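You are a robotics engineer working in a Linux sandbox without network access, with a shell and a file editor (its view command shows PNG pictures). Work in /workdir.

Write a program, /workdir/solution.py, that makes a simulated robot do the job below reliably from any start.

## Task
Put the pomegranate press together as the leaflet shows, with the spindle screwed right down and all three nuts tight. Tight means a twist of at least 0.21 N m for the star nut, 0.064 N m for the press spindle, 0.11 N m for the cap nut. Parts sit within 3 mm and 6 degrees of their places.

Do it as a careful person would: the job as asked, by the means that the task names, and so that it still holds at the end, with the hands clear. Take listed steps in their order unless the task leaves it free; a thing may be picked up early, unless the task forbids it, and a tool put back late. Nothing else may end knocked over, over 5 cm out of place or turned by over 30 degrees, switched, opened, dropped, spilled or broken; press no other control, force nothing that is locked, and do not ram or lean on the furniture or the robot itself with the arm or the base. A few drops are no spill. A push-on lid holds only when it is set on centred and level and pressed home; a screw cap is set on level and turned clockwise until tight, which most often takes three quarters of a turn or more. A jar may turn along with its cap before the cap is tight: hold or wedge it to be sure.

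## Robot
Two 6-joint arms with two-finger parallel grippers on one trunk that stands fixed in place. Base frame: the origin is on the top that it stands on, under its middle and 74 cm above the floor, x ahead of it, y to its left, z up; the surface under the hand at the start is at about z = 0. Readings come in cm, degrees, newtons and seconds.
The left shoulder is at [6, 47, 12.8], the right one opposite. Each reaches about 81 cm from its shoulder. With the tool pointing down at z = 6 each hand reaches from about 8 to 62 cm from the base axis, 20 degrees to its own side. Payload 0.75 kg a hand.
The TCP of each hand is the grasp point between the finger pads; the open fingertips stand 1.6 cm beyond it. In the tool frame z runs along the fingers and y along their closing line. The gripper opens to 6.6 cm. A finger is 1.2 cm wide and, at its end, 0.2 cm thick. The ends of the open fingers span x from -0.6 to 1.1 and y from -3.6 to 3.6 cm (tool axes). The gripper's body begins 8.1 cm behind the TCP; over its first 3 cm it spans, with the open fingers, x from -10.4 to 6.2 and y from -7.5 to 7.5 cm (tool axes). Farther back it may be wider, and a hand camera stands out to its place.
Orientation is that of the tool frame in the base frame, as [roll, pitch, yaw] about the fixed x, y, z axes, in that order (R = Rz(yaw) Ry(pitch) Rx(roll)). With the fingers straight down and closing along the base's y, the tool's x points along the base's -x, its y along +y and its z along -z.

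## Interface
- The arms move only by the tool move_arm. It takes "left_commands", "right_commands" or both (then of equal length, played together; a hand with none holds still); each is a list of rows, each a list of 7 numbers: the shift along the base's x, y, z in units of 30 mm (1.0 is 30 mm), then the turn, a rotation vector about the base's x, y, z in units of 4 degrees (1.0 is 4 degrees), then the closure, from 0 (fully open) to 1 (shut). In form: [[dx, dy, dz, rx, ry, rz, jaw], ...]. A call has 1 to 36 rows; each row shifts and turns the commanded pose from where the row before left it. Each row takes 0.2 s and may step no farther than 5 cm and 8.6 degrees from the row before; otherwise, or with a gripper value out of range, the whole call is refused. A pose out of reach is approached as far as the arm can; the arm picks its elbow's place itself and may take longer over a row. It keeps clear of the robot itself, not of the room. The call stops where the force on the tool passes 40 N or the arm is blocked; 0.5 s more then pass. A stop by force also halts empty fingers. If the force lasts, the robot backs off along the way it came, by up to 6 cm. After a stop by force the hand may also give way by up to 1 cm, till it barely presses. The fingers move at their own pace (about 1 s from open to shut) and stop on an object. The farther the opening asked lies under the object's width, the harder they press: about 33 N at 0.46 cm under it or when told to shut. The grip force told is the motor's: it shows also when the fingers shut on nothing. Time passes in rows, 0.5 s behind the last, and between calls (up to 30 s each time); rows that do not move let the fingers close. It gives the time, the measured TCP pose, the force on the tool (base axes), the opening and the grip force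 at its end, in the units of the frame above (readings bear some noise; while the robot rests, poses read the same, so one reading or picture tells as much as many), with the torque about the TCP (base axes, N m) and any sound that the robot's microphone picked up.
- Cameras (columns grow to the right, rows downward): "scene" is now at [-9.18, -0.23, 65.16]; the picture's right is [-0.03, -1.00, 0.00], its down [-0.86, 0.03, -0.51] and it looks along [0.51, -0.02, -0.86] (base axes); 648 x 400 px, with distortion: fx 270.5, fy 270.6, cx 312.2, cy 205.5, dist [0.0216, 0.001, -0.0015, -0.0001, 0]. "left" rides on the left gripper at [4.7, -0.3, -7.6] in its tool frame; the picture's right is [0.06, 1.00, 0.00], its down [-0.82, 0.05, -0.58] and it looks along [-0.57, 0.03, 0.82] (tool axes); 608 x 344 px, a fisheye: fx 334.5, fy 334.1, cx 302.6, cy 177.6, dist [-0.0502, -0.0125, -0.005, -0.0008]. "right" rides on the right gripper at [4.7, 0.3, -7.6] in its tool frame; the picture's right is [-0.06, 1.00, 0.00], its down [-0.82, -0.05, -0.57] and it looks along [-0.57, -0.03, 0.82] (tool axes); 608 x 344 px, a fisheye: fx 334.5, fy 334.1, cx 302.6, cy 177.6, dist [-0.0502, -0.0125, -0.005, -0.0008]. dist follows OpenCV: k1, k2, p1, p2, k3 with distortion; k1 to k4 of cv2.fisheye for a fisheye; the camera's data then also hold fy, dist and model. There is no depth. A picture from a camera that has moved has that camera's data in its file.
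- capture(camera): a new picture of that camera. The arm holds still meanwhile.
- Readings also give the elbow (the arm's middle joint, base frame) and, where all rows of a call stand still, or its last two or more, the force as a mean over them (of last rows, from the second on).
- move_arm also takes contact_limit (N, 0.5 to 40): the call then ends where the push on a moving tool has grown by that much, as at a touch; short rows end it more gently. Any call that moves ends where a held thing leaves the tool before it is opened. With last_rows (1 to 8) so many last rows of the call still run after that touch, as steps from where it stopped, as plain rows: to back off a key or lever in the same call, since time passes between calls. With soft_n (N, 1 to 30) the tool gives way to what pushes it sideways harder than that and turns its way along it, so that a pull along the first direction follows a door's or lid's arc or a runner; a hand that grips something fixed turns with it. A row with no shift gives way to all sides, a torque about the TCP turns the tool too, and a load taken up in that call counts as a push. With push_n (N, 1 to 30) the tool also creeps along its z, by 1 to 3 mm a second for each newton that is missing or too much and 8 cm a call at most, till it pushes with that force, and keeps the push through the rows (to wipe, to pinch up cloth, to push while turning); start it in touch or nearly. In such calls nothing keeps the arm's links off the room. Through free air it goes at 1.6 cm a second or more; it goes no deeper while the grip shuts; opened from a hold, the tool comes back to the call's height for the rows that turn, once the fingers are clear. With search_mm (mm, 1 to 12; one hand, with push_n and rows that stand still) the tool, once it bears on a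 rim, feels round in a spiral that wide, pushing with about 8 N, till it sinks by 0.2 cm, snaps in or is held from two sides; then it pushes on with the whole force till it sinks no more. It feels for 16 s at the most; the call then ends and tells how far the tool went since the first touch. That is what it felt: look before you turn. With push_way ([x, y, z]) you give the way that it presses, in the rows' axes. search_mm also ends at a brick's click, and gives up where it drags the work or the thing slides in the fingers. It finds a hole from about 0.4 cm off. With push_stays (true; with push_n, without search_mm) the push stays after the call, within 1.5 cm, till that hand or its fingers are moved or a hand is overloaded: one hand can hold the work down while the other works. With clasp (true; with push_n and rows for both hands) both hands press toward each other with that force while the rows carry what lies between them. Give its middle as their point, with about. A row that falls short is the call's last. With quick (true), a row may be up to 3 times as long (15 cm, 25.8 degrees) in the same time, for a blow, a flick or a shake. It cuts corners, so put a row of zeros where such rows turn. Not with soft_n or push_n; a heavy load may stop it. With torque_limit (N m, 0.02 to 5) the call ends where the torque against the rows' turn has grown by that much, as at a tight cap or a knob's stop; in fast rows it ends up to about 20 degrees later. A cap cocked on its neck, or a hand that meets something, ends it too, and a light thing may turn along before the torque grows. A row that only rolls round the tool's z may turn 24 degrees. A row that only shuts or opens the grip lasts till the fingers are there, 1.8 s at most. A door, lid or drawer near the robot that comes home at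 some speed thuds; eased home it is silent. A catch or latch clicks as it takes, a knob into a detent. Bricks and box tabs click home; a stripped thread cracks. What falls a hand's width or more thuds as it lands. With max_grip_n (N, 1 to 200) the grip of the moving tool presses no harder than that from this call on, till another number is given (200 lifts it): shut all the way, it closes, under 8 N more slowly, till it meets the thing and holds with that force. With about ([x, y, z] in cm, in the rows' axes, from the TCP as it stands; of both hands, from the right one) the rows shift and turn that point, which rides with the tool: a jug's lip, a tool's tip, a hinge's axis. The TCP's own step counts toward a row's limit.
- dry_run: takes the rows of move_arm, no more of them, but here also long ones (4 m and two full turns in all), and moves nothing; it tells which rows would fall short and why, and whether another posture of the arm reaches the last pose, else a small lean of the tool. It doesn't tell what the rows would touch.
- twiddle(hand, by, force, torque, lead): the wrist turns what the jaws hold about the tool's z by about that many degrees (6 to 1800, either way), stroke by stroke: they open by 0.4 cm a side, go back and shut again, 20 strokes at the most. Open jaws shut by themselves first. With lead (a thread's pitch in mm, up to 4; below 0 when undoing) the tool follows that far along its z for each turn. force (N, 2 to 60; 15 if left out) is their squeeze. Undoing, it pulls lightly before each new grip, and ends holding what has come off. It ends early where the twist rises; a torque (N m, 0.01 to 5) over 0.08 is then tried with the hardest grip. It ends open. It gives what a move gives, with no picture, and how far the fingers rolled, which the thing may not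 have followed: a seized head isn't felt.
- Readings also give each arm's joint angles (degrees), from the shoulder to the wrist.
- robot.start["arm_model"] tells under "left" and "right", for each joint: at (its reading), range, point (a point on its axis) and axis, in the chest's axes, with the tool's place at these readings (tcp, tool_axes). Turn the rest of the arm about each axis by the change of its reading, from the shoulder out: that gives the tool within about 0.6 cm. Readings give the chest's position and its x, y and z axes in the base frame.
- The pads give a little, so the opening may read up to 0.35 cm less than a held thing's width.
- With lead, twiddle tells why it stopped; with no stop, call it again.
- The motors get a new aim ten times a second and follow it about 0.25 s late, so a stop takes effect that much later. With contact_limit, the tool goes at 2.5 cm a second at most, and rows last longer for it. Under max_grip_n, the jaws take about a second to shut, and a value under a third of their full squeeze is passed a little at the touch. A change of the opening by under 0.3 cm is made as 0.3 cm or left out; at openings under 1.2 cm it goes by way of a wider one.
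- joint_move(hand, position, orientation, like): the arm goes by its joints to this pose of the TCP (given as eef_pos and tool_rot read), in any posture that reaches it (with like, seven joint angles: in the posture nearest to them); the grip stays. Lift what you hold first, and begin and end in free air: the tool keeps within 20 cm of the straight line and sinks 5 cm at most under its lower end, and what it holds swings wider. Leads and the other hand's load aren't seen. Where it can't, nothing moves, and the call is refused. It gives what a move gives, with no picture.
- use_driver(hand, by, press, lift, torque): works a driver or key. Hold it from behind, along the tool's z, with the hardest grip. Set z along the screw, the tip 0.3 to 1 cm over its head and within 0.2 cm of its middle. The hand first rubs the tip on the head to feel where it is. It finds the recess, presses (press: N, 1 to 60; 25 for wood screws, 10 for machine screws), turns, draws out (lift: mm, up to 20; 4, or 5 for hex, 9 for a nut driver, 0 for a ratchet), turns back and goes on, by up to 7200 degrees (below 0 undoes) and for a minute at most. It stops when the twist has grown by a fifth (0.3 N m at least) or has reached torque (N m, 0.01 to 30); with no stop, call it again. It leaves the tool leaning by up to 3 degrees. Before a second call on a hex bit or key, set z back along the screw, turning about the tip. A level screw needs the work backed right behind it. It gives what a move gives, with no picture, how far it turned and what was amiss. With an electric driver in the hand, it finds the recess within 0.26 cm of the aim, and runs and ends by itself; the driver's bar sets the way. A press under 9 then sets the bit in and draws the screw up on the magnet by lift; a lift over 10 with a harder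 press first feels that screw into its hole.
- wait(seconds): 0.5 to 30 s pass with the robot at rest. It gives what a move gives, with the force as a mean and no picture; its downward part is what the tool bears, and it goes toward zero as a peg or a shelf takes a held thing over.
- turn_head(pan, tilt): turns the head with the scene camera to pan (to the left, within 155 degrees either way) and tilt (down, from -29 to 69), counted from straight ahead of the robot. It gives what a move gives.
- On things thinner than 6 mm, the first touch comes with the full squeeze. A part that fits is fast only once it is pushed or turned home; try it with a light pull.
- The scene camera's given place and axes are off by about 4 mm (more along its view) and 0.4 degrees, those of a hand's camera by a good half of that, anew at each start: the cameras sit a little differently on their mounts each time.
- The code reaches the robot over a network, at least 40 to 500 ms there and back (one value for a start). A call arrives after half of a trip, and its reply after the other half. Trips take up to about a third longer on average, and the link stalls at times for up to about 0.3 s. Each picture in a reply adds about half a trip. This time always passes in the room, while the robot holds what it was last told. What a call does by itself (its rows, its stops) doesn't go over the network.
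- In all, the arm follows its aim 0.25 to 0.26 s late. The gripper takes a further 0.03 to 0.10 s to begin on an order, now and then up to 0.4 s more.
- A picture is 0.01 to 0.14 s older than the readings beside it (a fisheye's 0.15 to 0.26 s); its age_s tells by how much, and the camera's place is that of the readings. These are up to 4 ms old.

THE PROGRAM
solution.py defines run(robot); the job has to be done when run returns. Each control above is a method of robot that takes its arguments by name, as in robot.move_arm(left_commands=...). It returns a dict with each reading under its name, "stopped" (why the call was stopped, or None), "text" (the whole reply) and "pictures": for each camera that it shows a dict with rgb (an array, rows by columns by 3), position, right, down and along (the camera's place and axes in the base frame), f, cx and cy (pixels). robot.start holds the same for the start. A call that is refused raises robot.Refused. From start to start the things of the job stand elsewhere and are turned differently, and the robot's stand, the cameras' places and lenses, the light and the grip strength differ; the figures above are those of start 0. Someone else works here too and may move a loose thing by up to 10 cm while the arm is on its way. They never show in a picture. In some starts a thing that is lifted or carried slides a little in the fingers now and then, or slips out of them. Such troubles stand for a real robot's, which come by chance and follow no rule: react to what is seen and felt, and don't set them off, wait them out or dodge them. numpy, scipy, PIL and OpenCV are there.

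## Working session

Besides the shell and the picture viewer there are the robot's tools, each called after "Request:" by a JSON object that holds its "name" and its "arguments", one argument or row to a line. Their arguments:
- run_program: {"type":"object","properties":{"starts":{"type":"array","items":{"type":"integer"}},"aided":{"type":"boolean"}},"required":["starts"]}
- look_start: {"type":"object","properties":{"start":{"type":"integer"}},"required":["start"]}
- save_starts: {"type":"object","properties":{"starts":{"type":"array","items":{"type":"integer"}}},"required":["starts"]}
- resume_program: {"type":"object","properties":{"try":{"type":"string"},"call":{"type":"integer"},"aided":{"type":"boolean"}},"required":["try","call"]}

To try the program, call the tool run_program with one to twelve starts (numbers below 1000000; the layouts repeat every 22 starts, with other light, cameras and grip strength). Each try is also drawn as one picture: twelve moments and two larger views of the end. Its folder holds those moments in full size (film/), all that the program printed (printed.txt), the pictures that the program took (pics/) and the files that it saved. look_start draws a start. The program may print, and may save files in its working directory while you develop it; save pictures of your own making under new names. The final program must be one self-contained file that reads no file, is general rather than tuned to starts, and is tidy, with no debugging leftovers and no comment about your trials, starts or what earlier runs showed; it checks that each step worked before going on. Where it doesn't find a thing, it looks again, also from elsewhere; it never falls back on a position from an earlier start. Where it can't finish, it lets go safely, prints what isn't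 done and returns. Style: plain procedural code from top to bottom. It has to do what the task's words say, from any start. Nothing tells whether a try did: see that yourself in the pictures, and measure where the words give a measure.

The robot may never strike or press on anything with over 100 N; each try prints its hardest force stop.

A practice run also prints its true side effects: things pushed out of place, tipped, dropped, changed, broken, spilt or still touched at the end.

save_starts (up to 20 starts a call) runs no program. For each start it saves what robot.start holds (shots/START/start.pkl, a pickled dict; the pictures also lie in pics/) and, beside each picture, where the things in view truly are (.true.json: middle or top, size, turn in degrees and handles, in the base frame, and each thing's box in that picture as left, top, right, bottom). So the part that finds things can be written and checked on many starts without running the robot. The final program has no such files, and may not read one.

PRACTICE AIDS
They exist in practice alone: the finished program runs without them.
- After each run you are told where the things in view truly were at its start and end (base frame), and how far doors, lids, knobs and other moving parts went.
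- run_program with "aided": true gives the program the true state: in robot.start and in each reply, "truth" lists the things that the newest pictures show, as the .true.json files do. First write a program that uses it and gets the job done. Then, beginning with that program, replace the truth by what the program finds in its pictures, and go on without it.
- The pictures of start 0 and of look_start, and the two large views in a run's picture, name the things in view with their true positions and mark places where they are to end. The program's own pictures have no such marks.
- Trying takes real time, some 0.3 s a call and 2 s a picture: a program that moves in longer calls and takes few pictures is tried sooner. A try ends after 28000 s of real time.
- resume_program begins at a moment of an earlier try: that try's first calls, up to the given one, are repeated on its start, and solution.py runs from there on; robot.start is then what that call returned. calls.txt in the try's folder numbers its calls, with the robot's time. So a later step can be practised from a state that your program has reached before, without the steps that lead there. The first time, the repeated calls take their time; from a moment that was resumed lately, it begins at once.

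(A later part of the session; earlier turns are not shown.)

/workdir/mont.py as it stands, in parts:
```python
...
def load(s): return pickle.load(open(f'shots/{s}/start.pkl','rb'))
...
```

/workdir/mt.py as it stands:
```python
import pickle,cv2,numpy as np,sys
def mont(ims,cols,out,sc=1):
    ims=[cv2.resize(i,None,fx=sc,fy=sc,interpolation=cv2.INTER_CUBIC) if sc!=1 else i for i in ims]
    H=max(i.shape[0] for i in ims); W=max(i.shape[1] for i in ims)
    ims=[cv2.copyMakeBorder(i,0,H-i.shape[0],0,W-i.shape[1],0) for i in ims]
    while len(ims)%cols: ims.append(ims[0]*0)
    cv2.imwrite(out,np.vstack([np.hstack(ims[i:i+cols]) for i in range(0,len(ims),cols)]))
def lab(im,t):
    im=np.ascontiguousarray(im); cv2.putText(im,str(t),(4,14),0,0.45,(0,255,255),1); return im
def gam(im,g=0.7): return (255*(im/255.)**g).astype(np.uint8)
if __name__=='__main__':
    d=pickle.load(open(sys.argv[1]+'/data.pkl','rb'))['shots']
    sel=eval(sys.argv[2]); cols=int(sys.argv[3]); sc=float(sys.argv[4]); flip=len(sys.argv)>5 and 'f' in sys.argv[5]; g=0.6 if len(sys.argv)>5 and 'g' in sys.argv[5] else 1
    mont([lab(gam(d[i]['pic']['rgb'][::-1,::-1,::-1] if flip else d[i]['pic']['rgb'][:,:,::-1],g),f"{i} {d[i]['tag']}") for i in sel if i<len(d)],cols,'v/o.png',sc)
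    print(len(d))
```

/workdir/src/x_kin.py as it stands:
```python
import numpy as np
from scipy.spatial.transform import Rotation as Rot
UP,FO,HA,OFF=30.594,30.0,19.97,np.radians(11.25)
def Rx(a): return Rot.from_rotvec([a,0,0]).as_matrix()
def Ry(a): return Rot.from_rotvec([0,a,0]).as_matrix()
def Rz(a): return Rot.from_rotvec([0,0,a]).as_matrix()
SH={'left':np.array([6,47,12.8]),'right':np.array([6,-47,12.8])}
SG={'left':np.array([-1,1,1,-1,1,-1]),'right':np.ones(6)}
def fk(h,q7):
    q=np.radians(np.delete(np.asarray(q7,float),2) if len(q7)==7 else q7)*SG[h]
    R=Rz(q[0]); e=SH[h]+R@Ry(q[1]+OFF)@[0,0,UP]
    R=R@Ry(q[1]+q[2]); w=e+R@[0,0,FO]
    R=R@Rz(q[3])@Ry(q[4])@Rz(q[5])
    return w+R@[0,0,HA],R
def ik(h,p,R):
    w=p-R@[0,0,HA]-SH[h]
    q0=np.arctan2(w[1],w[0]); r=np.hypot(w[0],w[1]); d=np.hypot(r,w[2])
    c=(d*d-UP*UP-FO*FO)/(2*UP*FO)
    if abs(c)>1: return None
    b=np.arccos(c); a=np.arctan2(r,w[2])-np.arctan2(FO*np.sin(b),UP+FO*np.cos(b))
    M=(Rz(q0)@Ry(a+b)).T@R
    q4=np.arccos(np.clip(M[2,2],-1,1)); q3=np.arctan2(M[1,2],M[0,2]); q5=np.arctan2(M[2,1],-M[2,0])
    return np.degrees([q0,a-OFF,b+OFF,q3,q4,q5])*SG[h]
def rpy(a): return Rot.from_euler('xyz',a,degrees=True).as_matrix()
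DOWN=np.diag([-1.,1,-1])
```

View /workdir/v/o1.png

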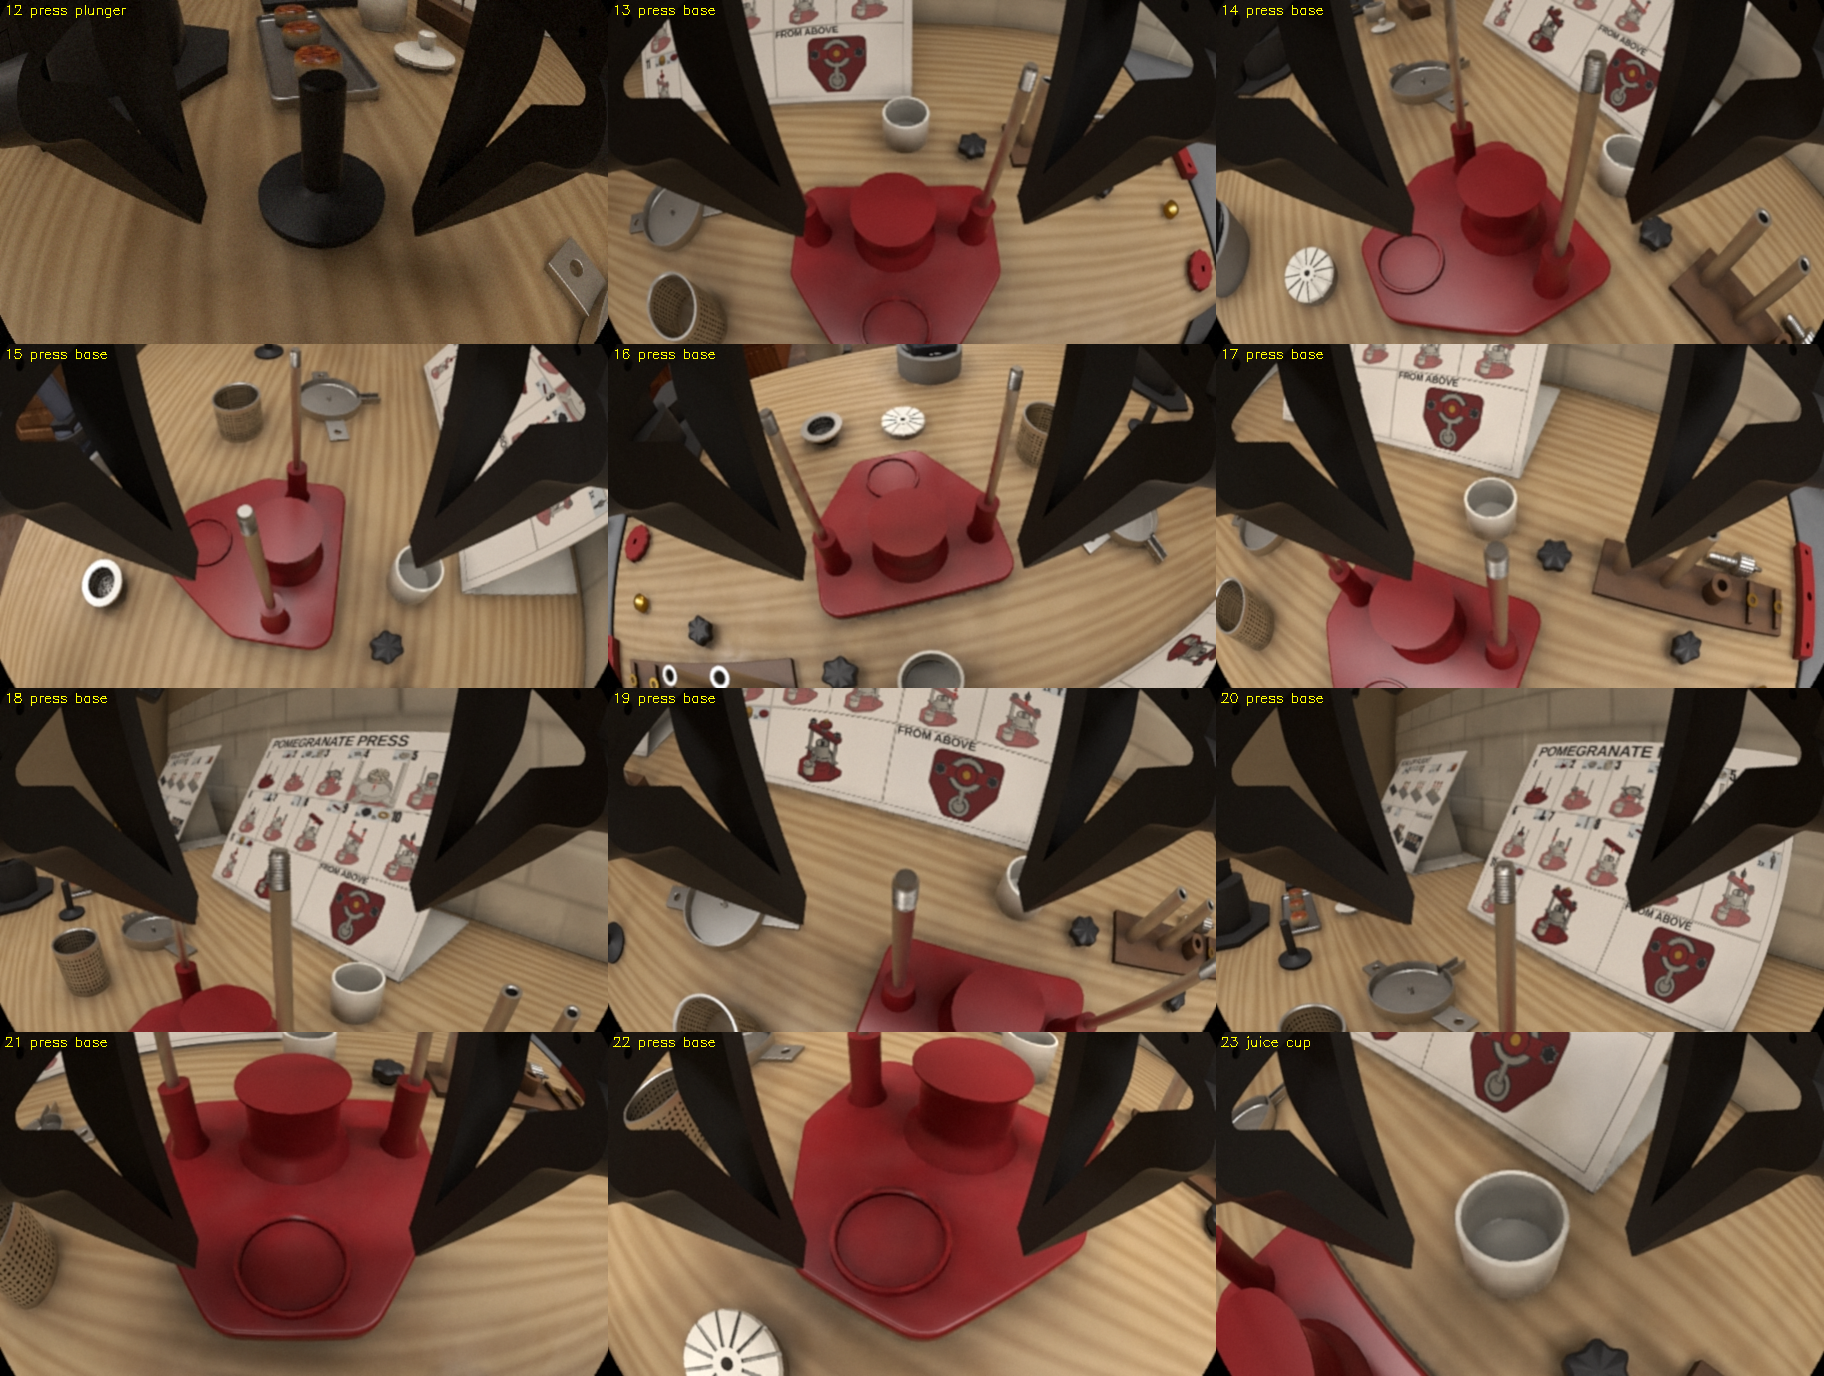

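View /workdir/v/o2.png

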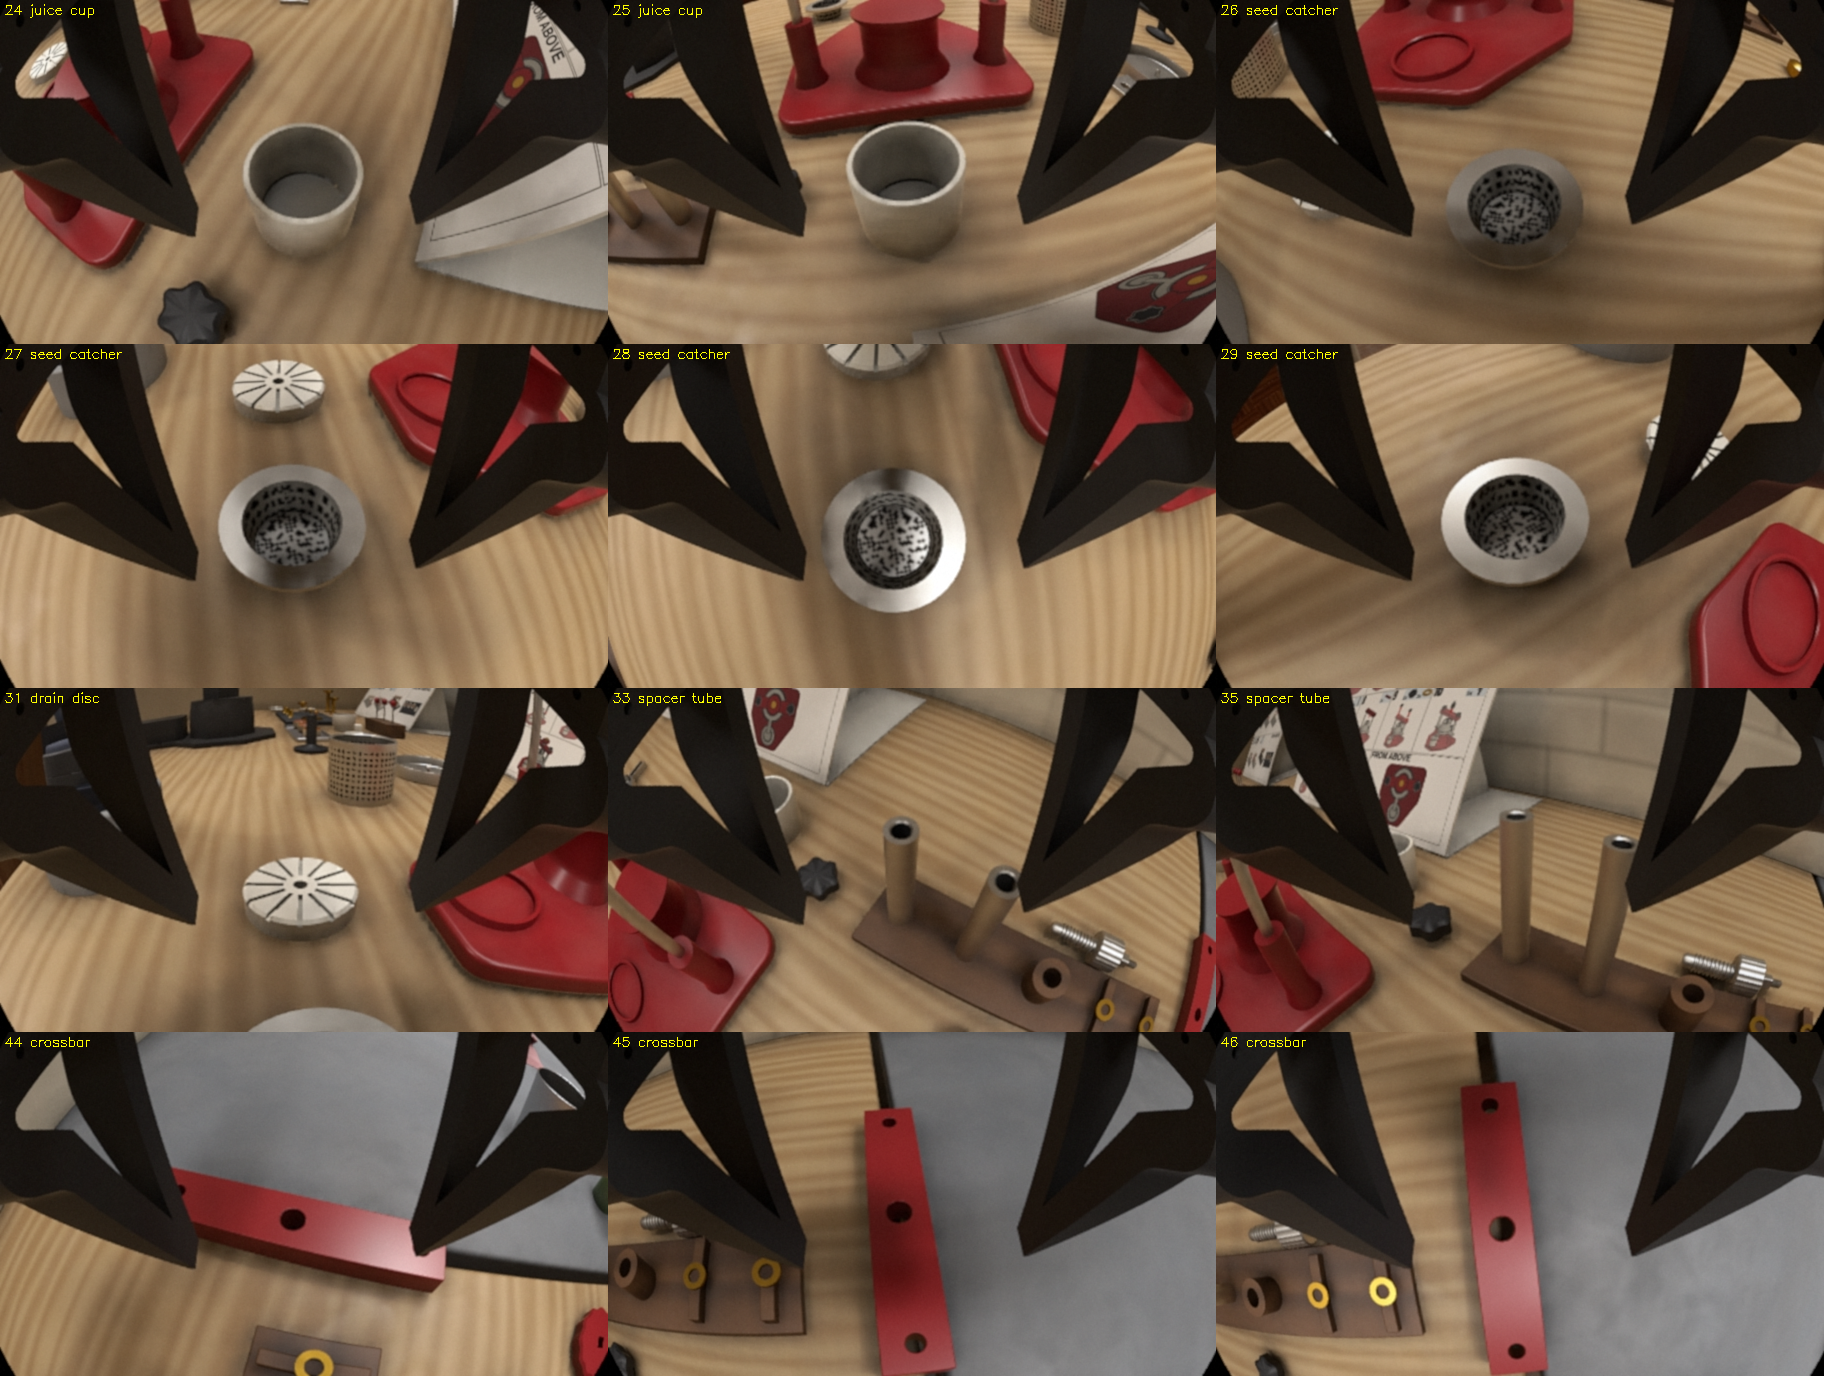

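View /workdir/v/o.png

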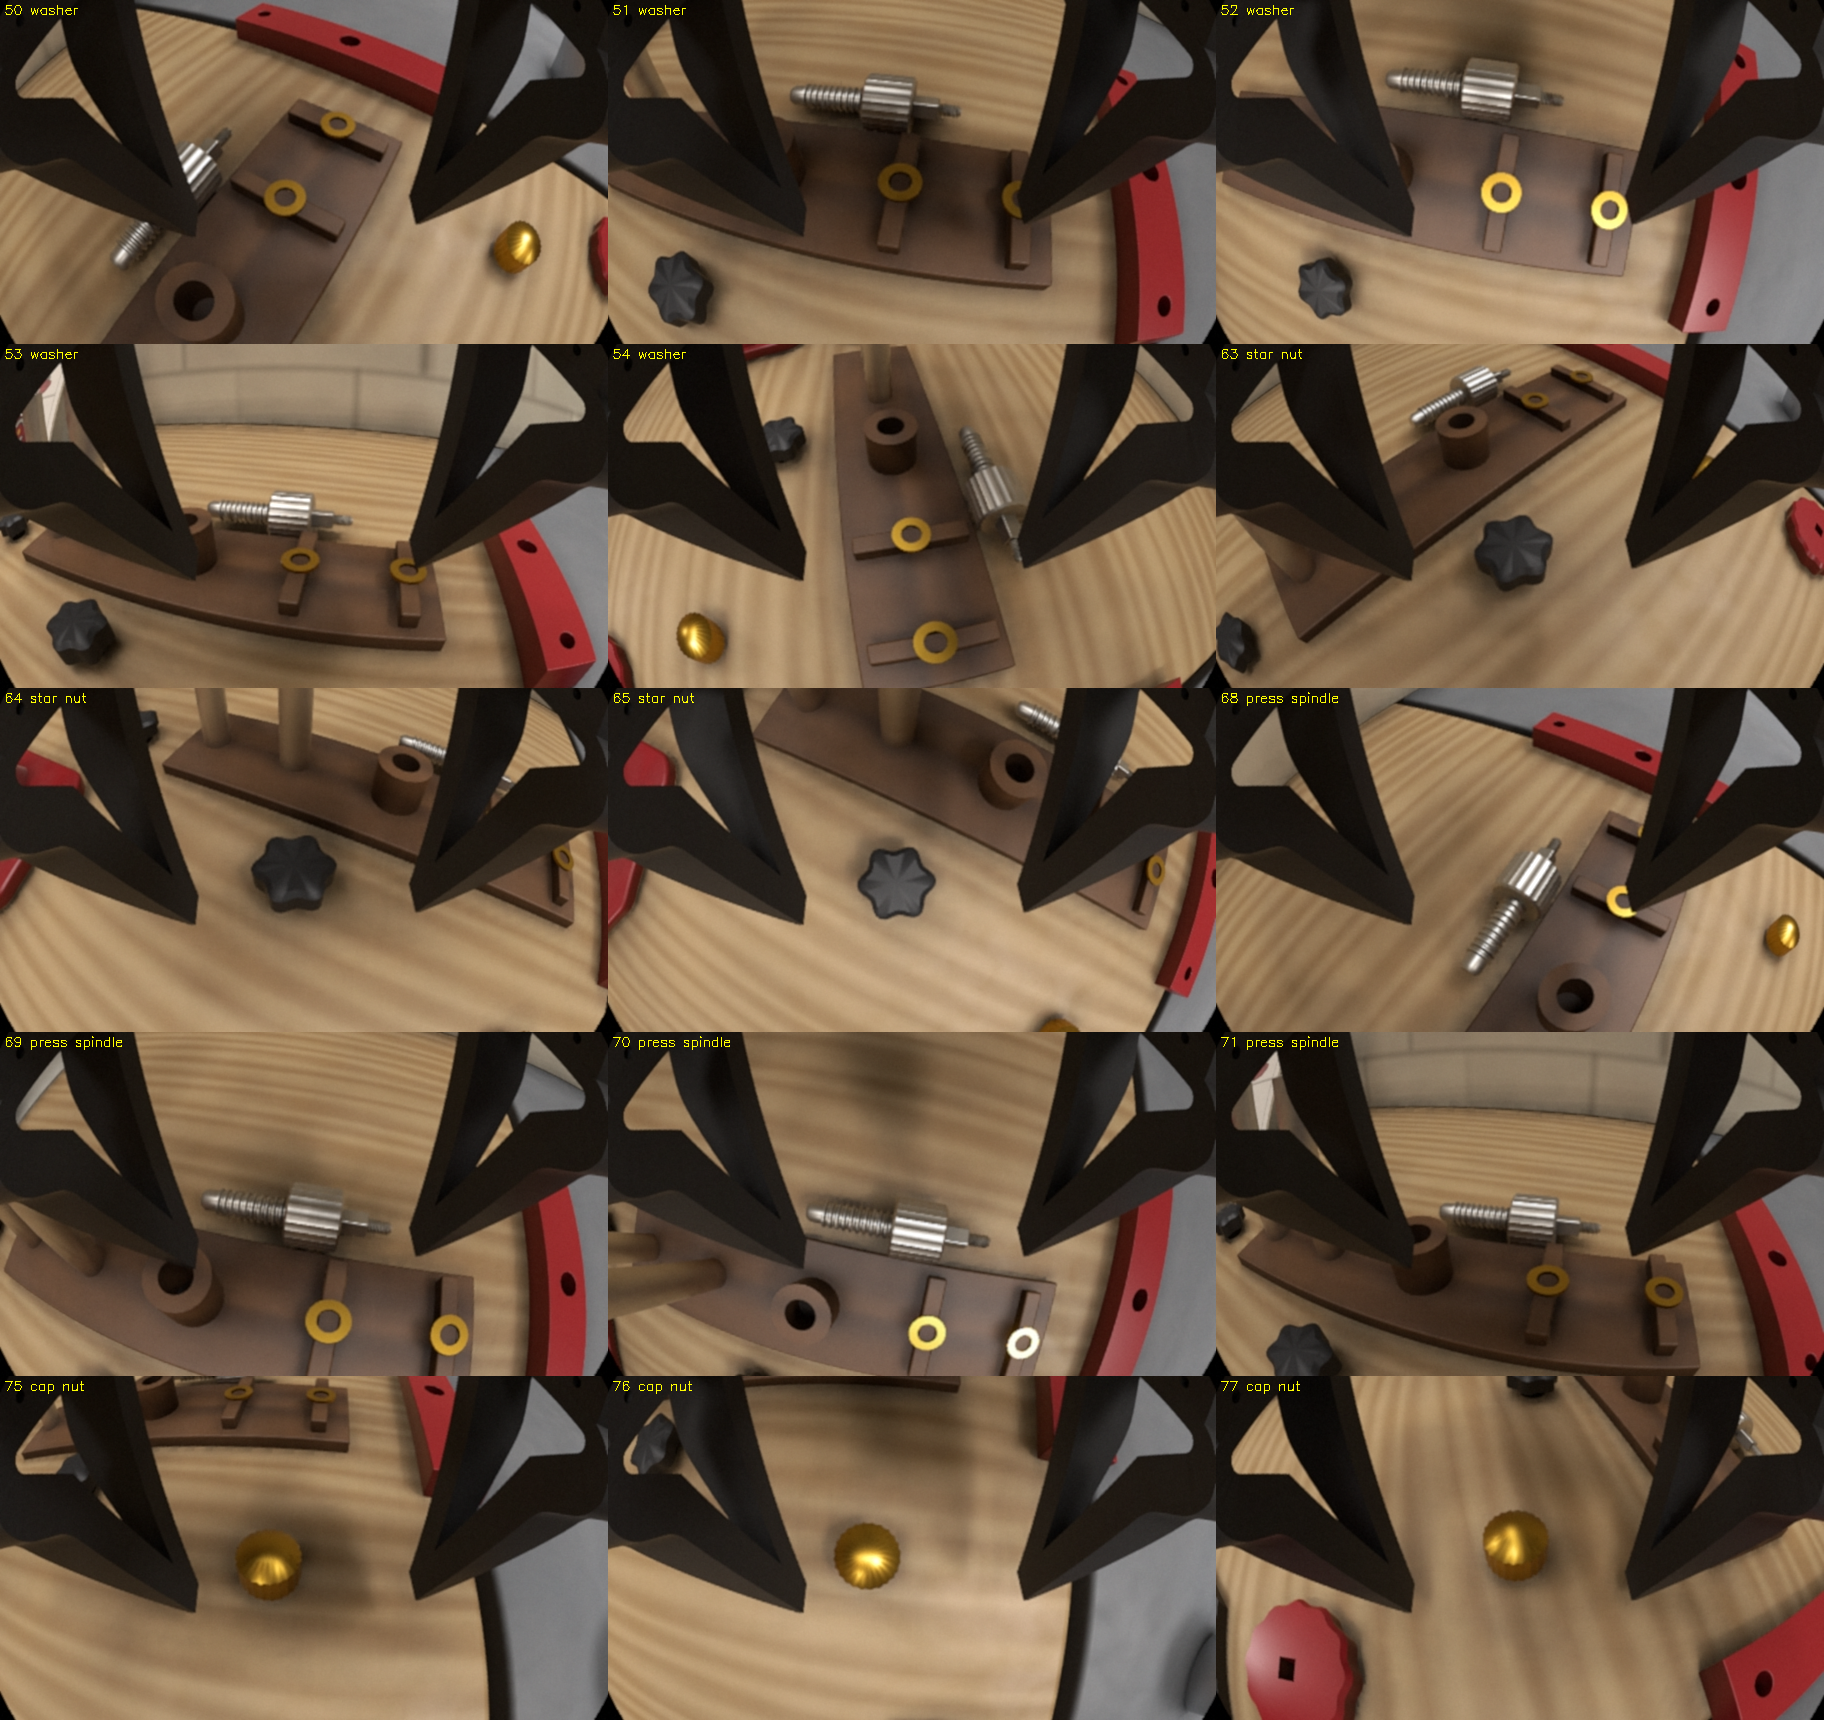

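```bash
cd /workdir
cat > src/a_geo.py <<'E'
from types import SimpleNamespace as Record

import cv2
import numpy as np
from scipy.spatial import ConvexHull
from scipy.spatial.transform import Rotation

# ---------------------------------------------------------------- poses (cm, degrees, 4 x 4 matrices)

UP = np.array([0.0, 0.0, 1.0])


def norm(v):
    return np.linalg.norm(v, axis=-1)


def unit(v):
    v = np.asarray(v, float)
    return v / np.maximum(norm(v), 1e-9)[..., None]


def rot(vector):
    return Rotation.from_rotvec(vector, degrees=True).as_matrix()


def rotvec(R):
    return Rotation.from_matrix(R[:3, :3]).as_rotvec(degrees=True)


def pose(p=(0, 0, 0), R=None):
    T = np.eye(4)
    T[:3, 3] = p
    if R is not None:
        T[:3, :3] = R
    return T


def spin(degrees):
    c, s = np.cos(np.radians(degrees)), np.sin(np.radians(degrees))
    return np.array([[c, -s, 0, 0], [s, c, 0, 0], [0, 0, 1, 0], [0, 0, 0, 1.0]])


def flat(x, y, z=0.0, yaw=0.0):
    return pose((x, y, z)) @ spin(yaw)


def inv(T):
    return pose(-T[:3, :3].T @ T[:3, 3], T[:3, :3].T)


def apply(T, points):
    return np.asarray(points, float) @ T[:3, :3].T + T[:3, 3]


def shifted(T, by):
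    return pose(T[:3, 3] + by, T[:3, :3])


def raised(T, height):
    return shifted(T, UP * height)


def as_six(T):
    return np.r_[T[:3, 3], rotvec(T)]


def from_six(six):
    return pose(six[:3], rot(six[3:]))


def bearing(v):
    return float(np.degrees(np.arctan2(v[1], v[0])))


def yaw_of(T):
    return bearing(T[:3, 0])


def tilt_of(T):
    return float(np.degrees(np.arccos(np.clip(T[2, 2], -1, 1))))


def wrap(degrees, period=360.0):
    return (degrees + period / 2) % period - period / 2


def circle(radius, count, at=(0, 0)):
    a = np.arange(count) * 2 * np.pi / count
    return np.c_[np.cos(a), np.sin(a)] * np.reshape(radius, (-1, 1)) + at


# ---------------------------------------------------------------- cameras


def lens_of(picture):
    return Record(f=np.array([picture["f"], picture.get("fy", picture["f"])]),
                  c=np.array([picture["cx"], picture["cy"]]), dist=np.asarray(picture["dist"], float),
                  fisheye=picture["model"] == "fisheye", size=np.array(picture["rgb"].shape[1::-1]))


def camera_pose(picture):
    axes = np.array([picture["right"], picture["down"], picture["along"]], float).T
    return pose(picture["position"], Rotation.from_matrix(axes).as_matrix())


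def project(lens, points):
    """Pixels of points given in the camera's own axes."""
    x, y, z = points[..., 0], points[..., 1], points[..., 2]
    k = lens.dist
    if lens.fisheye:
        r = np.maximum(np.hypot(x, y), 1e-9)
        a = np.minimum(np.arctan2(r, z), 1.35)
        a2 = a * a
        s = a * (1 + a2 * (k[0] + a2 * (k[1] + a2 * (k[2] + a2 * k[3])))) / r
        return np.stack([x * s, y * s], -1) * lens.f + lens.c
    z = np.maximum(z, 1e-3)
    x, y = np.clip(x / z, -3, 3), np.clip(y / z, -3, 3)
    r2 = x * x + y * y
    s = 1 + r2 * (k[0] + r2 * (k[1] + r2 * k[4]))
    return np.stack([x * s + 2 * k[2] * x * y + k[3] * (r2 + 2 * x * x),
                     y * s + k[2] * (r2 + 2 * y * y) + 2 * k[3] * x * y], -1) * lens.f + lens.c


def pixel_rays(lens, pixels):
    """Unit rays through pixels, in the camera's own axes."""
    K = np.array([[lens.f[0], 0, lens.c[0]], [0, lens.f[1], lens.c[1]], [0, 0, 1]])
    pixels = np.asarray(pixels, float).reshape(-1, 1, 2)
    undistort = cv2.fisheye.undistortPoints if lens.fisheye else cv2.undistortPoints
    xy = undistort(pixels, K, lens.dist).reshape(-1, 2)
    return unit(np.c_[xy, np.ones(len(xy))])


def in_picture(lens, pixels, margin=3):
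    inside = np.all((pixels > margin) & (pixels < lens.size - 1 - margin), axis=-1)
    if lens.fisheye:
        inside &= norm(pixels - lens.c) < 0.94 * lens.f[0]
    return inside


def sample(image, pixels):
    flat_pixels = pixels.reshape(-1, 2).astype(np.float32)
    count = len(flat_pixels)
    grid = np.resize(flat_pixels, (count // 1024 + 1, 1024, 2))
    values = cv2.remap(image, grid, None, cv2.INTER_LINEAR, borderMode=cv2.BORDER_REPLICATE)
    return values.reshape((-1,) + image.shape[2:])[:count].reshape(pixels.shape[:-1] + image.shape[2:])
E
cat > src/b_solid.py <<'E'
from a_geo import *
# ---------------------------------------------------------------- shapes: edges to look for and solids that hide them


def new_shape():
    return Record(points=np.zeros((0, 3)), tangents=np.zeros((0, 3)), curves=np.zeros(0, int),
                  sides=[], skins=np.zeros((0, 6)), hulls=[], corners=np.zeros((0, 3)))


def add_curve(shape, points, tangents):
    shape.curves = np.r_[shape.curves, np.full(len(points), shape.curves.max(initial=-1) + 1)]
    shape.points = np.r_[shape.points, points]
    shape.tangents = np.r_[shape.tangents, unit(tangents)]


def add_ring(shape, radius, z, at=(0, 0), count=48):
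    xy = circle(1.0, count)
    add_curve(shape, np.c_[xy * radius + at, np.full(count, z)], np.c_[-xy[:, 1], xy[:, 0], np.zeros(count)])


def add_line(shape, a, b, count=8):
    a, b = np.asarray(a, float), np.asarray(b, float)
    t = (np.arange(count)[:, None] + 1) / (count + 1)
    add_curve(shape, a + (b - a) * t, np.tile(b - a, (count, 1)))


def add_loop(shape, outline, z):
    along = np.roll(outline, -1, 0) - np.roll(outline, 1, 0)
    add_curve(shape, np.c_[outline, np.full(len(outline), z)], np.c_[along, np.zeros(len(outline))])


def add_side(shape, r0, z0, r1, z1, at=(0, 0), count=8):
    """A round wall, which shows as two outlines that depend on where it is seen from."""
    shape.sides.append((at[0], at[1], r0, z0, r1, z1, count))


def add_lathe(shape, profile, at=(0, 0)):
    skins = [(at[0], at[1], *a, *b) for a, b in zip(profile, profile[1:])]
    shape.skins = np.r_[shape.skins, skins]
    shape.corners = np.vstack([shape.corners] + [np.c_[circle(r, 12, at), np.full(12, z)] for r, z in profile])


def add_hull(shape, corners):
    corners = np.asarray(corners, float)
    shape.hulls.append(np.unique(ConvexHull(corners).equations.round(5), axis=0))
    shape.corners = np.r_[shape.corners, corners]


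def box(x, y, z):
    return np.array([(a, b, c) for a in x for b in y for c in z], float)


def add_block(shape, x, y, z, counts=(8, 8), foot=False):
    """A box with the edges of its top, and of its foot if asked."""
    add_hull(shape, box(x, y, z))
    for height in z[::-1] if foot else z[1:]:
        for k in (0, 1):
            if counts[0]:
                add_line(shape, (x[0], y[k], height), (x[1], y[k], height), counts[0])
            if counts[1]:
                add_line(shape, (x[k], y[0], height), (x[k], y[1], height), counts[1])


def edges_seen_from(shape, eye):
    """Points, tangents and curve numbers of the shape's edges and outlines, in its own axes."""
    points, tangents, curves = [shape.points], [shape.tangents], [shape.curves]
    for k, (cx, cy, r0, z0, r1, z1, count) in enumerate(shape.sides):
        away = eye[:2] - (cx, cy)
        reach = r0 + (r1 - r0) * (eye[2] - z0) / (z1 - z0)
        ratio = reach / max(norm(away), 1e-6)
        half = np.arccos(np.clip(ratio, -1, 1))
        t = (np.arange(count)[:, None] + 0.5) / count
        for sign in (-1, 1):
            a = np.arctan2(away[1], away[0]) + sign * half
            low = np.array([cx + r0 * np.cos(a), cy + r0 * np.sin(a), z0])
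            high = np.array([cx + r1 * np.cos(a), cy + r1 * np.sin(a), z1])
            points.append(low + (high - low) * t)
            tangents.append(np.tile(unit(high - low) * (abs(ratio) < 0.9), (count, 1)))
            curves.append(np.full(count, 100 + 2 * k + (sign > 0)))
    return np.vstack(points), np.vstack(tangents), np.concatenate(curves)


def first_hit(shape, eye, rays):
    """How far along each ray (in lengths of that ray) the shape is first met; inf where it is missed."""
    hit = np.full(len(rays), np.inf)
    if not len(shape.corners):
        return hit
    middle = (shape.corners.max(0) + shape.corners.min(0)) / 2
    near = norm(np.cross(unit(rays), middle - eye)) < norm(shape.corners - middle).max() + 0.1
    d = rays[near]
    if not len(d):
        return hit
    best = np.full(len(d), np.inf)
    with np.errstate(divide="ignore", invalid="ignore"):
        if len(shape.skins):
            cx, cy, r0, z0, r1, z1 = shape.skins.T
            level = np.abs(z1 - z0) < 1e-4
            ox, oy, dx, dy, dz = eye[0] - cx, eye[1] - cy, d[:, :1], d[:, 1:2], d[:, 2:]
            t = (z0 - eye[2]) / dz
            r = np.hypot(ox + t * dx, oy + t * dy)
            met = level & (t > 0) & ((r - r0) * (r - r1) <= 0)
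            best = np.where(met, t, np.inf).min(1)
            slope = np.where(level, 0, (r1 - r0) / (z1 - z0))
            re = r0 + slope * (eye[2] - z0)
            a = dx * dx + dy * dy - (slope * dz) ** 2
            b = ox * dx + oy * dy - re * slope * dz
            root = np.sqrt(b * b - a * (ox * ox + oy * oy - re * re))
            for t in ((-b - root) / a, (-b + root) / a):
                z = eye[2] + t * dz
                met = ~level & (t > 0) & ((z - z0) * (z - z1) <= 0)
                best = np.minimum(best, np.where(met, t, np.inf).min(1))
        for planes in shape.hulls:
            rate = d @ planes[:, :3].T
            t = -(planes[:, :3] @ eye + planes[:, 3]) / rate
            enter = np.where(rate < 0, t, -np.inf).max(1)
            leave = np.where(rate >= 0, t, np.inf).min(1)
            best = np.minimum(best, np.where((enter < leave) & (enter > 0), enter, np.inf))
    hit[near] = best
    return hit
E
cat > src/d_fit.py <<'E'
from b_solid import *
# ---------------------------------------------------------------- fitting shapes to pictures


def frame(T, sigma=(0, 0, 0, 0, 0, 0), parent=None, shape=None):
    """A rigid frame on its parent. A fit may move it by about sigma (cm and degrees, in its own axes)."""
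    return Record(T=T.copy(), prior=T.copy(), sigma=np.array(sigma, float), parent=parent, shape=shape,
                  spread=np.zeros(6))


def world(f):
    return f.T if f.parent is None else world(f.parent) @ f.T


def chain(f):
    return [] if f is None else [f] + chain(f.parent)


def make_view(picture, camera):
    """A picture prepared for edge search, taken from the frame camera."""
    rgb = picture["rgb"].astype(np.float32)
    soft = np.sqrt(cv2.GaussianBlur(rgb, (0, 0), 0.7) + 6.0) * 10
    return Record(lens=lens_of(picture), rgb=rgb, soft=soft, camera=camera, blockers=[], mask=None)


def pixels_of(view, points):
    return project(view.lens, apply(inv(world(view.camera)), points))


def unhidden(view, points, solids, slack=0.07):
    eye = world(view.camera)[:3, 3]
    rays = points - eye
    free = np.ones(len(points), bool)
    limit = 1 - slack / norm(rays)
    for solid in solids:
        back = inv(world(solid))
        free &= first_hit(solid.shape, apply(back, eye), rays @ back[:3, :3].T) > limit
    return free


def visible_edges(view, body, solids):
    """The edges of a body that this view shows: own points, pixels and normals in the picture."""
    T = world(body)
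    points, tangents, curves = edges_seen_from(body.shape, apply(inv(T), world(view.camera)[:3, 3]))
    placed = apply(T, points)
    pixels = pixels_of(view, placed)
    along = pixels_of(view, placed + 0.01 * tangents @ T[:3, :3].T) - pixels
    scale = view.lens.f[0] / norm(placed - world(view.camera)[:3, 3])
    keep = in_picture(view.lens, pixels) & (norm(along) > 0.0015 * scale)
    if view.mask is not None:
        keep &= sample(view.mask, pixels) < 0.05
    index = np.flatnonzero(keep)
    index = index[unhidden(view, placed[index], solids + view.blockers)]
    return Record(view=view, body=body, index=index, points=points[index], pixels=pixels[index],
                  normals=unit(along[index])[:, ::-1] * (1, -1), curves=curves[index], total=len(points))


def edge_profiles(edges, reach):
    """Strength of the change in colour across each edge, at half-pixel steps along its normal."""
    steps = np.arange(-reach - 1, reach + 1.01, 0.5)
    n = edges.normals[:, None, None]
    grid = (edges.pixels[:, None, None] + n * steps[:, None, None]
            + n[..., ::-1] * (1, -1) * np.array([-1.2, 0, 1.2])[:, None])
    colour = sample(edges.view.soft, grid).mean(2)
    strength = norm(colour[:, 3:] - colour[:, :-3]) / 1.5
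    if edges.view.mask is not None:
        strength *= sample(edges.view.mask, grid[:, 1:-2, 1]) < 0.3
    return steps[:-3] + 0.75, strength


def find_edges(edges, reach):
    """Keeps the three best places along each normal where the picture has an edge."""
    steps, s = edge_profiles(edges, reach)
    left, mid, right = s[:, :-2], s[:, 1:-1], s[:, 2:]
    peaks = np.where((mid > left) & (mid >= right), mid, 0)
    order = np.argsort(-peaks * np.exp(-0.5 * (steps[1:-1] / reach) ** 2), axis=1)[:, :3]
    offset = steps[1:-1] + 0.25 * (right - left) / np.maximum(2 * mid - left - right, 1e-3)
    edges.offsets = np.take_along_axis(offset, order, 1)
    strength = np.take_along_axis(peaks, order, 1)
    edges.trust = np.clip((strength - 1.5) / (strength + 7.0), 0, 1)


def edge_errors(edges, tolerance):
    """Distance of each model edge from the picture's edges (pixels), its weight and its gradient."""
    placed = apply(world(edges.body), edges.points)
    probes = pixels_of(edges.view, placed + 0.01 * np.r_[np.zeros((1, 3)), np.eye(3)][:, None])
    across = ((probes - edges.pixels) * edges.normals).sum(-1)
    errors = across[0][:, None] - edges.offsets
    weights = edges.trust / (1 + (errors / tolerance) ** 2) ** 2
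    best = weights.argmax(1)[:, None]
    return (placed, np.take_along_axis(errors, best, 1)[:, 0], np.take_along_axis(weights, best, 1)[:, 0],
            (across[1:] - across[0]).T / 0.01)


def edge_jacobian(edges, placed, gradient, free):
    J = np.zeros((len(placed), 6 * len(free)))
    for k, f in enumerate(free):
        sign = any(f is g for g in chain(edges.body)) - any(f is g for g in chain(edges.view.camera))
        if sign:
            T = world(f)
            J[:, 6 * k:6 * k + 3] = sign * gradient @ T[:3, :3]
            J[:, 6 * k + 3:6 * k + 6] = sign * np.radians(np.cross(placed - T[:3, 3], gradient) @ T[:3, :3])
    return J


def fit(sights, reaches=(8, 4, 2.5, 2)):
    """Moves the free frames until the bodies' edges lie on the pictures' edges.

    sights is a list of (view, bodies to match, other solids that may hide them).
    """
    free = []
    for view, bodies, _ in sights:
        for f in chain(view.camera) + [g for body in bodies for g in chain(body)]:
            if f.sigma.any() and not any(f is g for g in free):
                free.append(f)
    sigma = np.maximum(np.concatenate([f.sigma for f in free]), 1e-5)
    for reach in reaches:
        found = [visible_edges(view, body, bodies + others) for view, bodies, others in sights for body in bodies]
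        found = [edges for edges in found if len(edges.index)]
        for edges in found:
            find_edges(edges, reach)
        for tolerance in reach * np.array([0.7, 0.5, 0.4]):
            H = np.diag(sigma ** -2.0)
            pull = H @ np.concatenate([as_six(inv(f.prior) @ f.T) for f in free])
            for edges in found:
                placed, errors, weights, gradient = edge_errors(edges, tolerance)
                J = edge_jacobian(edges, placed, gradient, free)
                weighted = J.T * weights / tolerance ** 2
                H += weighted @ J
                pull += weighted @ errors
            for f, step in zip(free, np.linalg.solve(H, -pull).reshape(-1, 6)):
                f.T = f.T @ from_six(step)
    for f, spread in zip(free, np.sqrt(np.diag(np.linalg.inv(H))).reshape(-1, 6)):
        f.spread = spread
    return found


def agreement(view, body, solids):
    """How well the body's visible edges lie on edges of the picture (0 to 1), and how many are visible."""
    edges = visible_edges(view, body, [body] + solids)
    if len(edges.index) < 4:
        return 0.0, 0
    find_edges(edges, 2)
    return float(edge_errors(edges, 1.5)[2].mean()), len(edges.index)
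E
cat > src/x_view.py <<'E'
from d_fit import *
import pickle
np.set_printoptions(precision=2,suppress=True,linewidth=200)
def overlay(view,bodies,others=(),sc=2,crop=None,g=0.75,flip=False,pad=25):
    im=(255*(view.rgb[:,:,::-1]/255.)**g).astype(np.uint8)
    if view.mask is not None: im[...,0]=np.where(view.mask>.05,np.maximum(im[...,0],70),im[...,0])
    im=cv2.resize(im,None,fx=sc,fy=sc,interpolation=cv2.INTER_CUBIC); allp=[]
    for b in bodies:
        e=visible_edges(view,b,list(bodies)+list(others))
        if not len(e.index): continue
        find_edges(e,2); w=edge_errors(e,1.0)[2]; allp.append(e.pixels)
        for p,ww in zip(e.pixels,w):
            cv2.circle(im,tuple(np.round(((p+.5)*sc-.5)*16).astype(int)),16,(0,255,0) if ww>.15 else (255,0,255),-1,cv2.LINE_AA,4)
    if crop is True and allp:
        p=np.vstack(allp); crop=(*np.maximum(p.min(0)-pad,0),*(p.max(0)+pad))
    if crop is not None and crop is not True:
        x0,y0,x1,y1=[int(c*sc) for c in crop]; im=im[y0:y1,x0:x1]
    return np.ascontiguousarray(im[::-1,::-1] if flip else im)
def mont(ims,cols,out='v/o.png'):
    H=max(i.shape[0] for i in ims); W=max(i.shape[1] for i in ims)
    ims=[cv2.copyMakeBorder(i,0,H-i.shape[0],0,W-i.shape[1],0) for i in ims]
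    while len(ims)%cols: ims.append(ims[0]*0)
    cv2.imwrite(out,np.vstack([np.hstack(ims[i:i+cols]) for i in range(0,len(ims),cols)]))
def grid(rgb,crop,sc,st=10,g=.75):
    x0,y0,x1,y1=crop
    im=(255*(rgb[y0:y1,x0:x1,::-1]/255.)**g).astype(np.uint8); im=cv2.resize(im,None,fx=sc,fy=sc,interpolation=cv2.INTER_CUBIC)
    for x in range(-(-x0//st)*st,x1,st):
        for y in range(-(-y0//st)*st,y1,st): cv2.circle(im,(int((x-x0+.5)*sc),int((y-y0+.5)*sc)),1,(0,255,255),-1)
        if x%(st*2)==0: cv2.putText(im,str(x),(int((x-x0)*sc)-10,10),0,.35,(0,255,255),1)
    for y in range(-(-y0//st)*st,y1,st):
        if y%(st*2)==0: cv2.putText(im,str(y),(0,int((y-y0+.5)*sc)+4),0,.35,(0,255,255),1)
    return im
def shots(run): return pickle.load(open(f'/workdir/runs/{run}/data.pkl','rb'))['shots']
E
python3 - <<'E'
import sys; sys.path.insert(0,'src')
from x_view import *
S=shots('006_start0')
# rectified views of the base on several planes
ims=[]
for i in (13,14,16,21):
  p=S[i]['pic']; v=make_view(p,frame(camera_pose(p)))
  for z in (1.2,):
    g=np.mgrid[-14:10:.05,-12:12:.05]
    P=np.stack([31.4+g[0],-10+g[1],np.full(g[0].shape,z)],-1)
    im=sample(v.rgb,pixels_of(v,P))[...,::-1].astype(np.uint8).copy()
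    im[::40,::4]=255; im[::4,::40]=255
    ims.append(im)
mont(ims,4)
E
```

```text
(no output)
```

View /workdir/v/o.png

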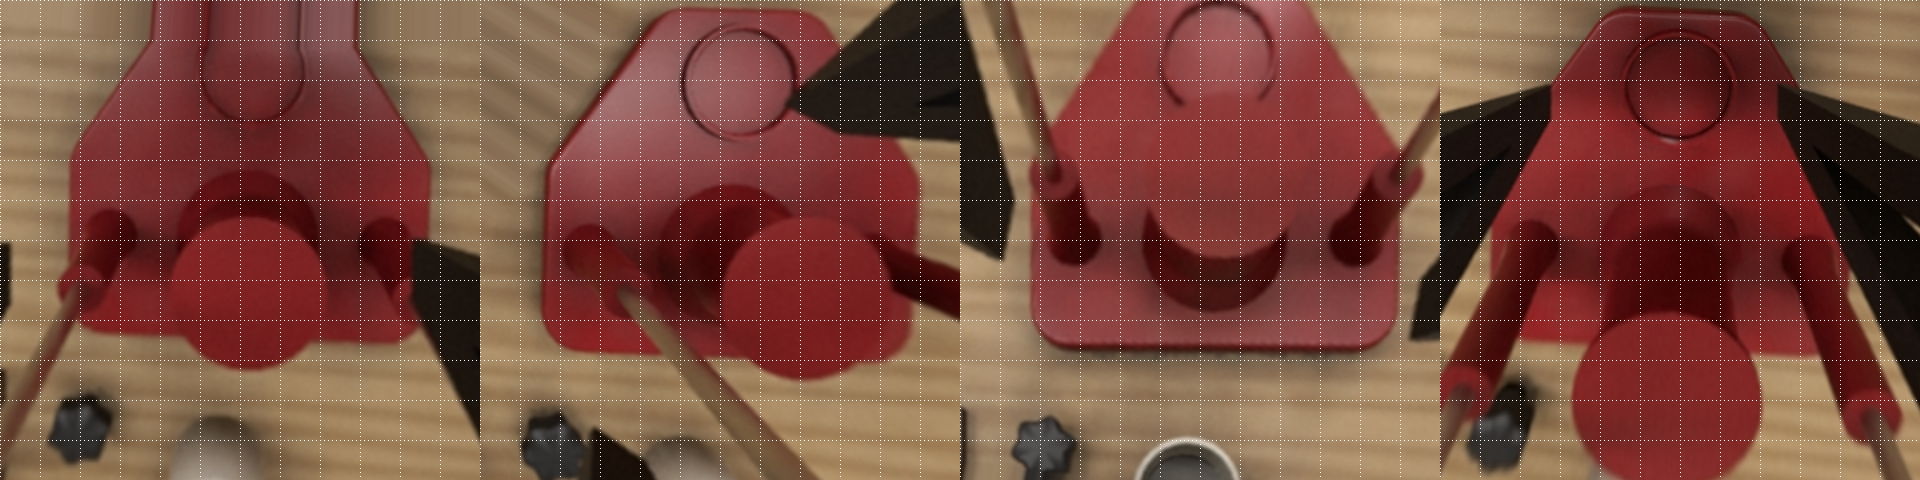

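```bash
cd /workdir; cat >> src/x_kin.py <<'E'
def axes(h,q):
    q=np.radians(q)*SG[h]
    R=Rz(q[0]); a=[np.array([0,0,1.]),R[:,1],R[:,1]]; e=SH[h]+R@Ry(q[1]+OFF)@[0,0,UP_]
    R=R@Ry(q[1]+q[2]); w=e+R@[0,0,FO]; a.append(R[:,2]); R=R@Rz(q[3]); a.append(R[:,1]); R=R@Ry(q[4]); a.append(R[:,2])
    return np.array(a)*SG[h][:,None],np.array([SH[h],SH[h],e,w,w,w]),w+R@[0,0,HA]
def torques(h,q,F,M):
    a,o,p=axes(h,q)
    return (a*(np.cross((p-o)/100,F)+M)).sum(1)
E
sed -i 's/^UP,FO/UP_,FO/; s/\[0,0,UP\]/[0,0,UP_]/; s/UP\*UP/UP_*UP_/; s/2\*UP\*FO/2*UP_*FO/; s/),UP+FO/),UP_+FO/' src/x_kin.py
python3 - <<'E'
import sys; sys.path.insert(0,'src')
from x_bot import *
np.set_printoptions(precision=2,suppress=True,linewidth=200)
d=pickle.load(open('runs/006_start0/data.pkl','rb'))
E=[];T=[];Q=[]
for tag,c,r in d['log'][22:]:
    h='right'; q=np.delete(r[h+'_joint angles'],2)
    E.append(q-ik(h,*c[h])); T.append(torques(h,q,np.array(r[h+'_force']),np.array(r[h+'_ft_torque']))); Q.append(q)
E=np.array(E);T=np.array(T);Q=np.array(Q)
import cv2
ims=[]
for j in range(6):
    A=np.c_[E[:,j],np.ones(len(E))]; k=np.linalg.lstsq(A,T[:,j],rcond=None)[0]
    print(j,k,'res',np.std(A@k-T[:,j]).round(3),'e range',np.percentile(E[:,j],[5,25,50,75,95]),'tau',np.percentile(T[:,j],[5,25,50,75,95]))
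    im=np.full((300,300,3),255,np.uint8); s=np.abs(T[:,j]).max()
    for e,t in zip(E[:,j],T[:,j]): cv2.circle(im,(int(150+e*50),int(150-t/s*140)),2,(0,0,200),-1)
    cv2.line(im,(150,0),(150,300),0);cv2.line(im,(0,150),(300,150),0); ims.append(im)
cv2.imwrite('v/o.png',np.hstack(ims))
E
```

```text
0 [-0.04  0.05] res 0.241 e range [-0.35 -0.21 -0.07  0.09  0.44] tau [-0.33 -0.1   0.06  0.24  0.43]
1 [0.22 0.15] res 0.68 e range [-1.   -0.33  0.42  1.08  1.63] tau [-1.04 -0.16  0.24  0.69  1.36]
2 [0.9  0.02] res 1.697 e range [-0.63 -0.14  0.14  0.72  1.21] tau [-2.19 -1.56  0.64  2.01  2.6 ]
3 [0.03 0.01] res 0.109 e range [-0.6  -0.05  0.28  0.53  1.01] tau [-0.18 -0.06  0.03  0.09  0.17]
4 [-0.04  0.13] res 1.063 e range [-0.79 -0.3   0.32  0.69  1.3 ] tau [-1.25 -0.84 -0.03  1.1   1.81]
5 [0.   0.01] res 0.023 e range [-0.84 -0.21  0.14  0.41  0.76] tau [-0.03 -0.01  0.    0.02  0.04]
```

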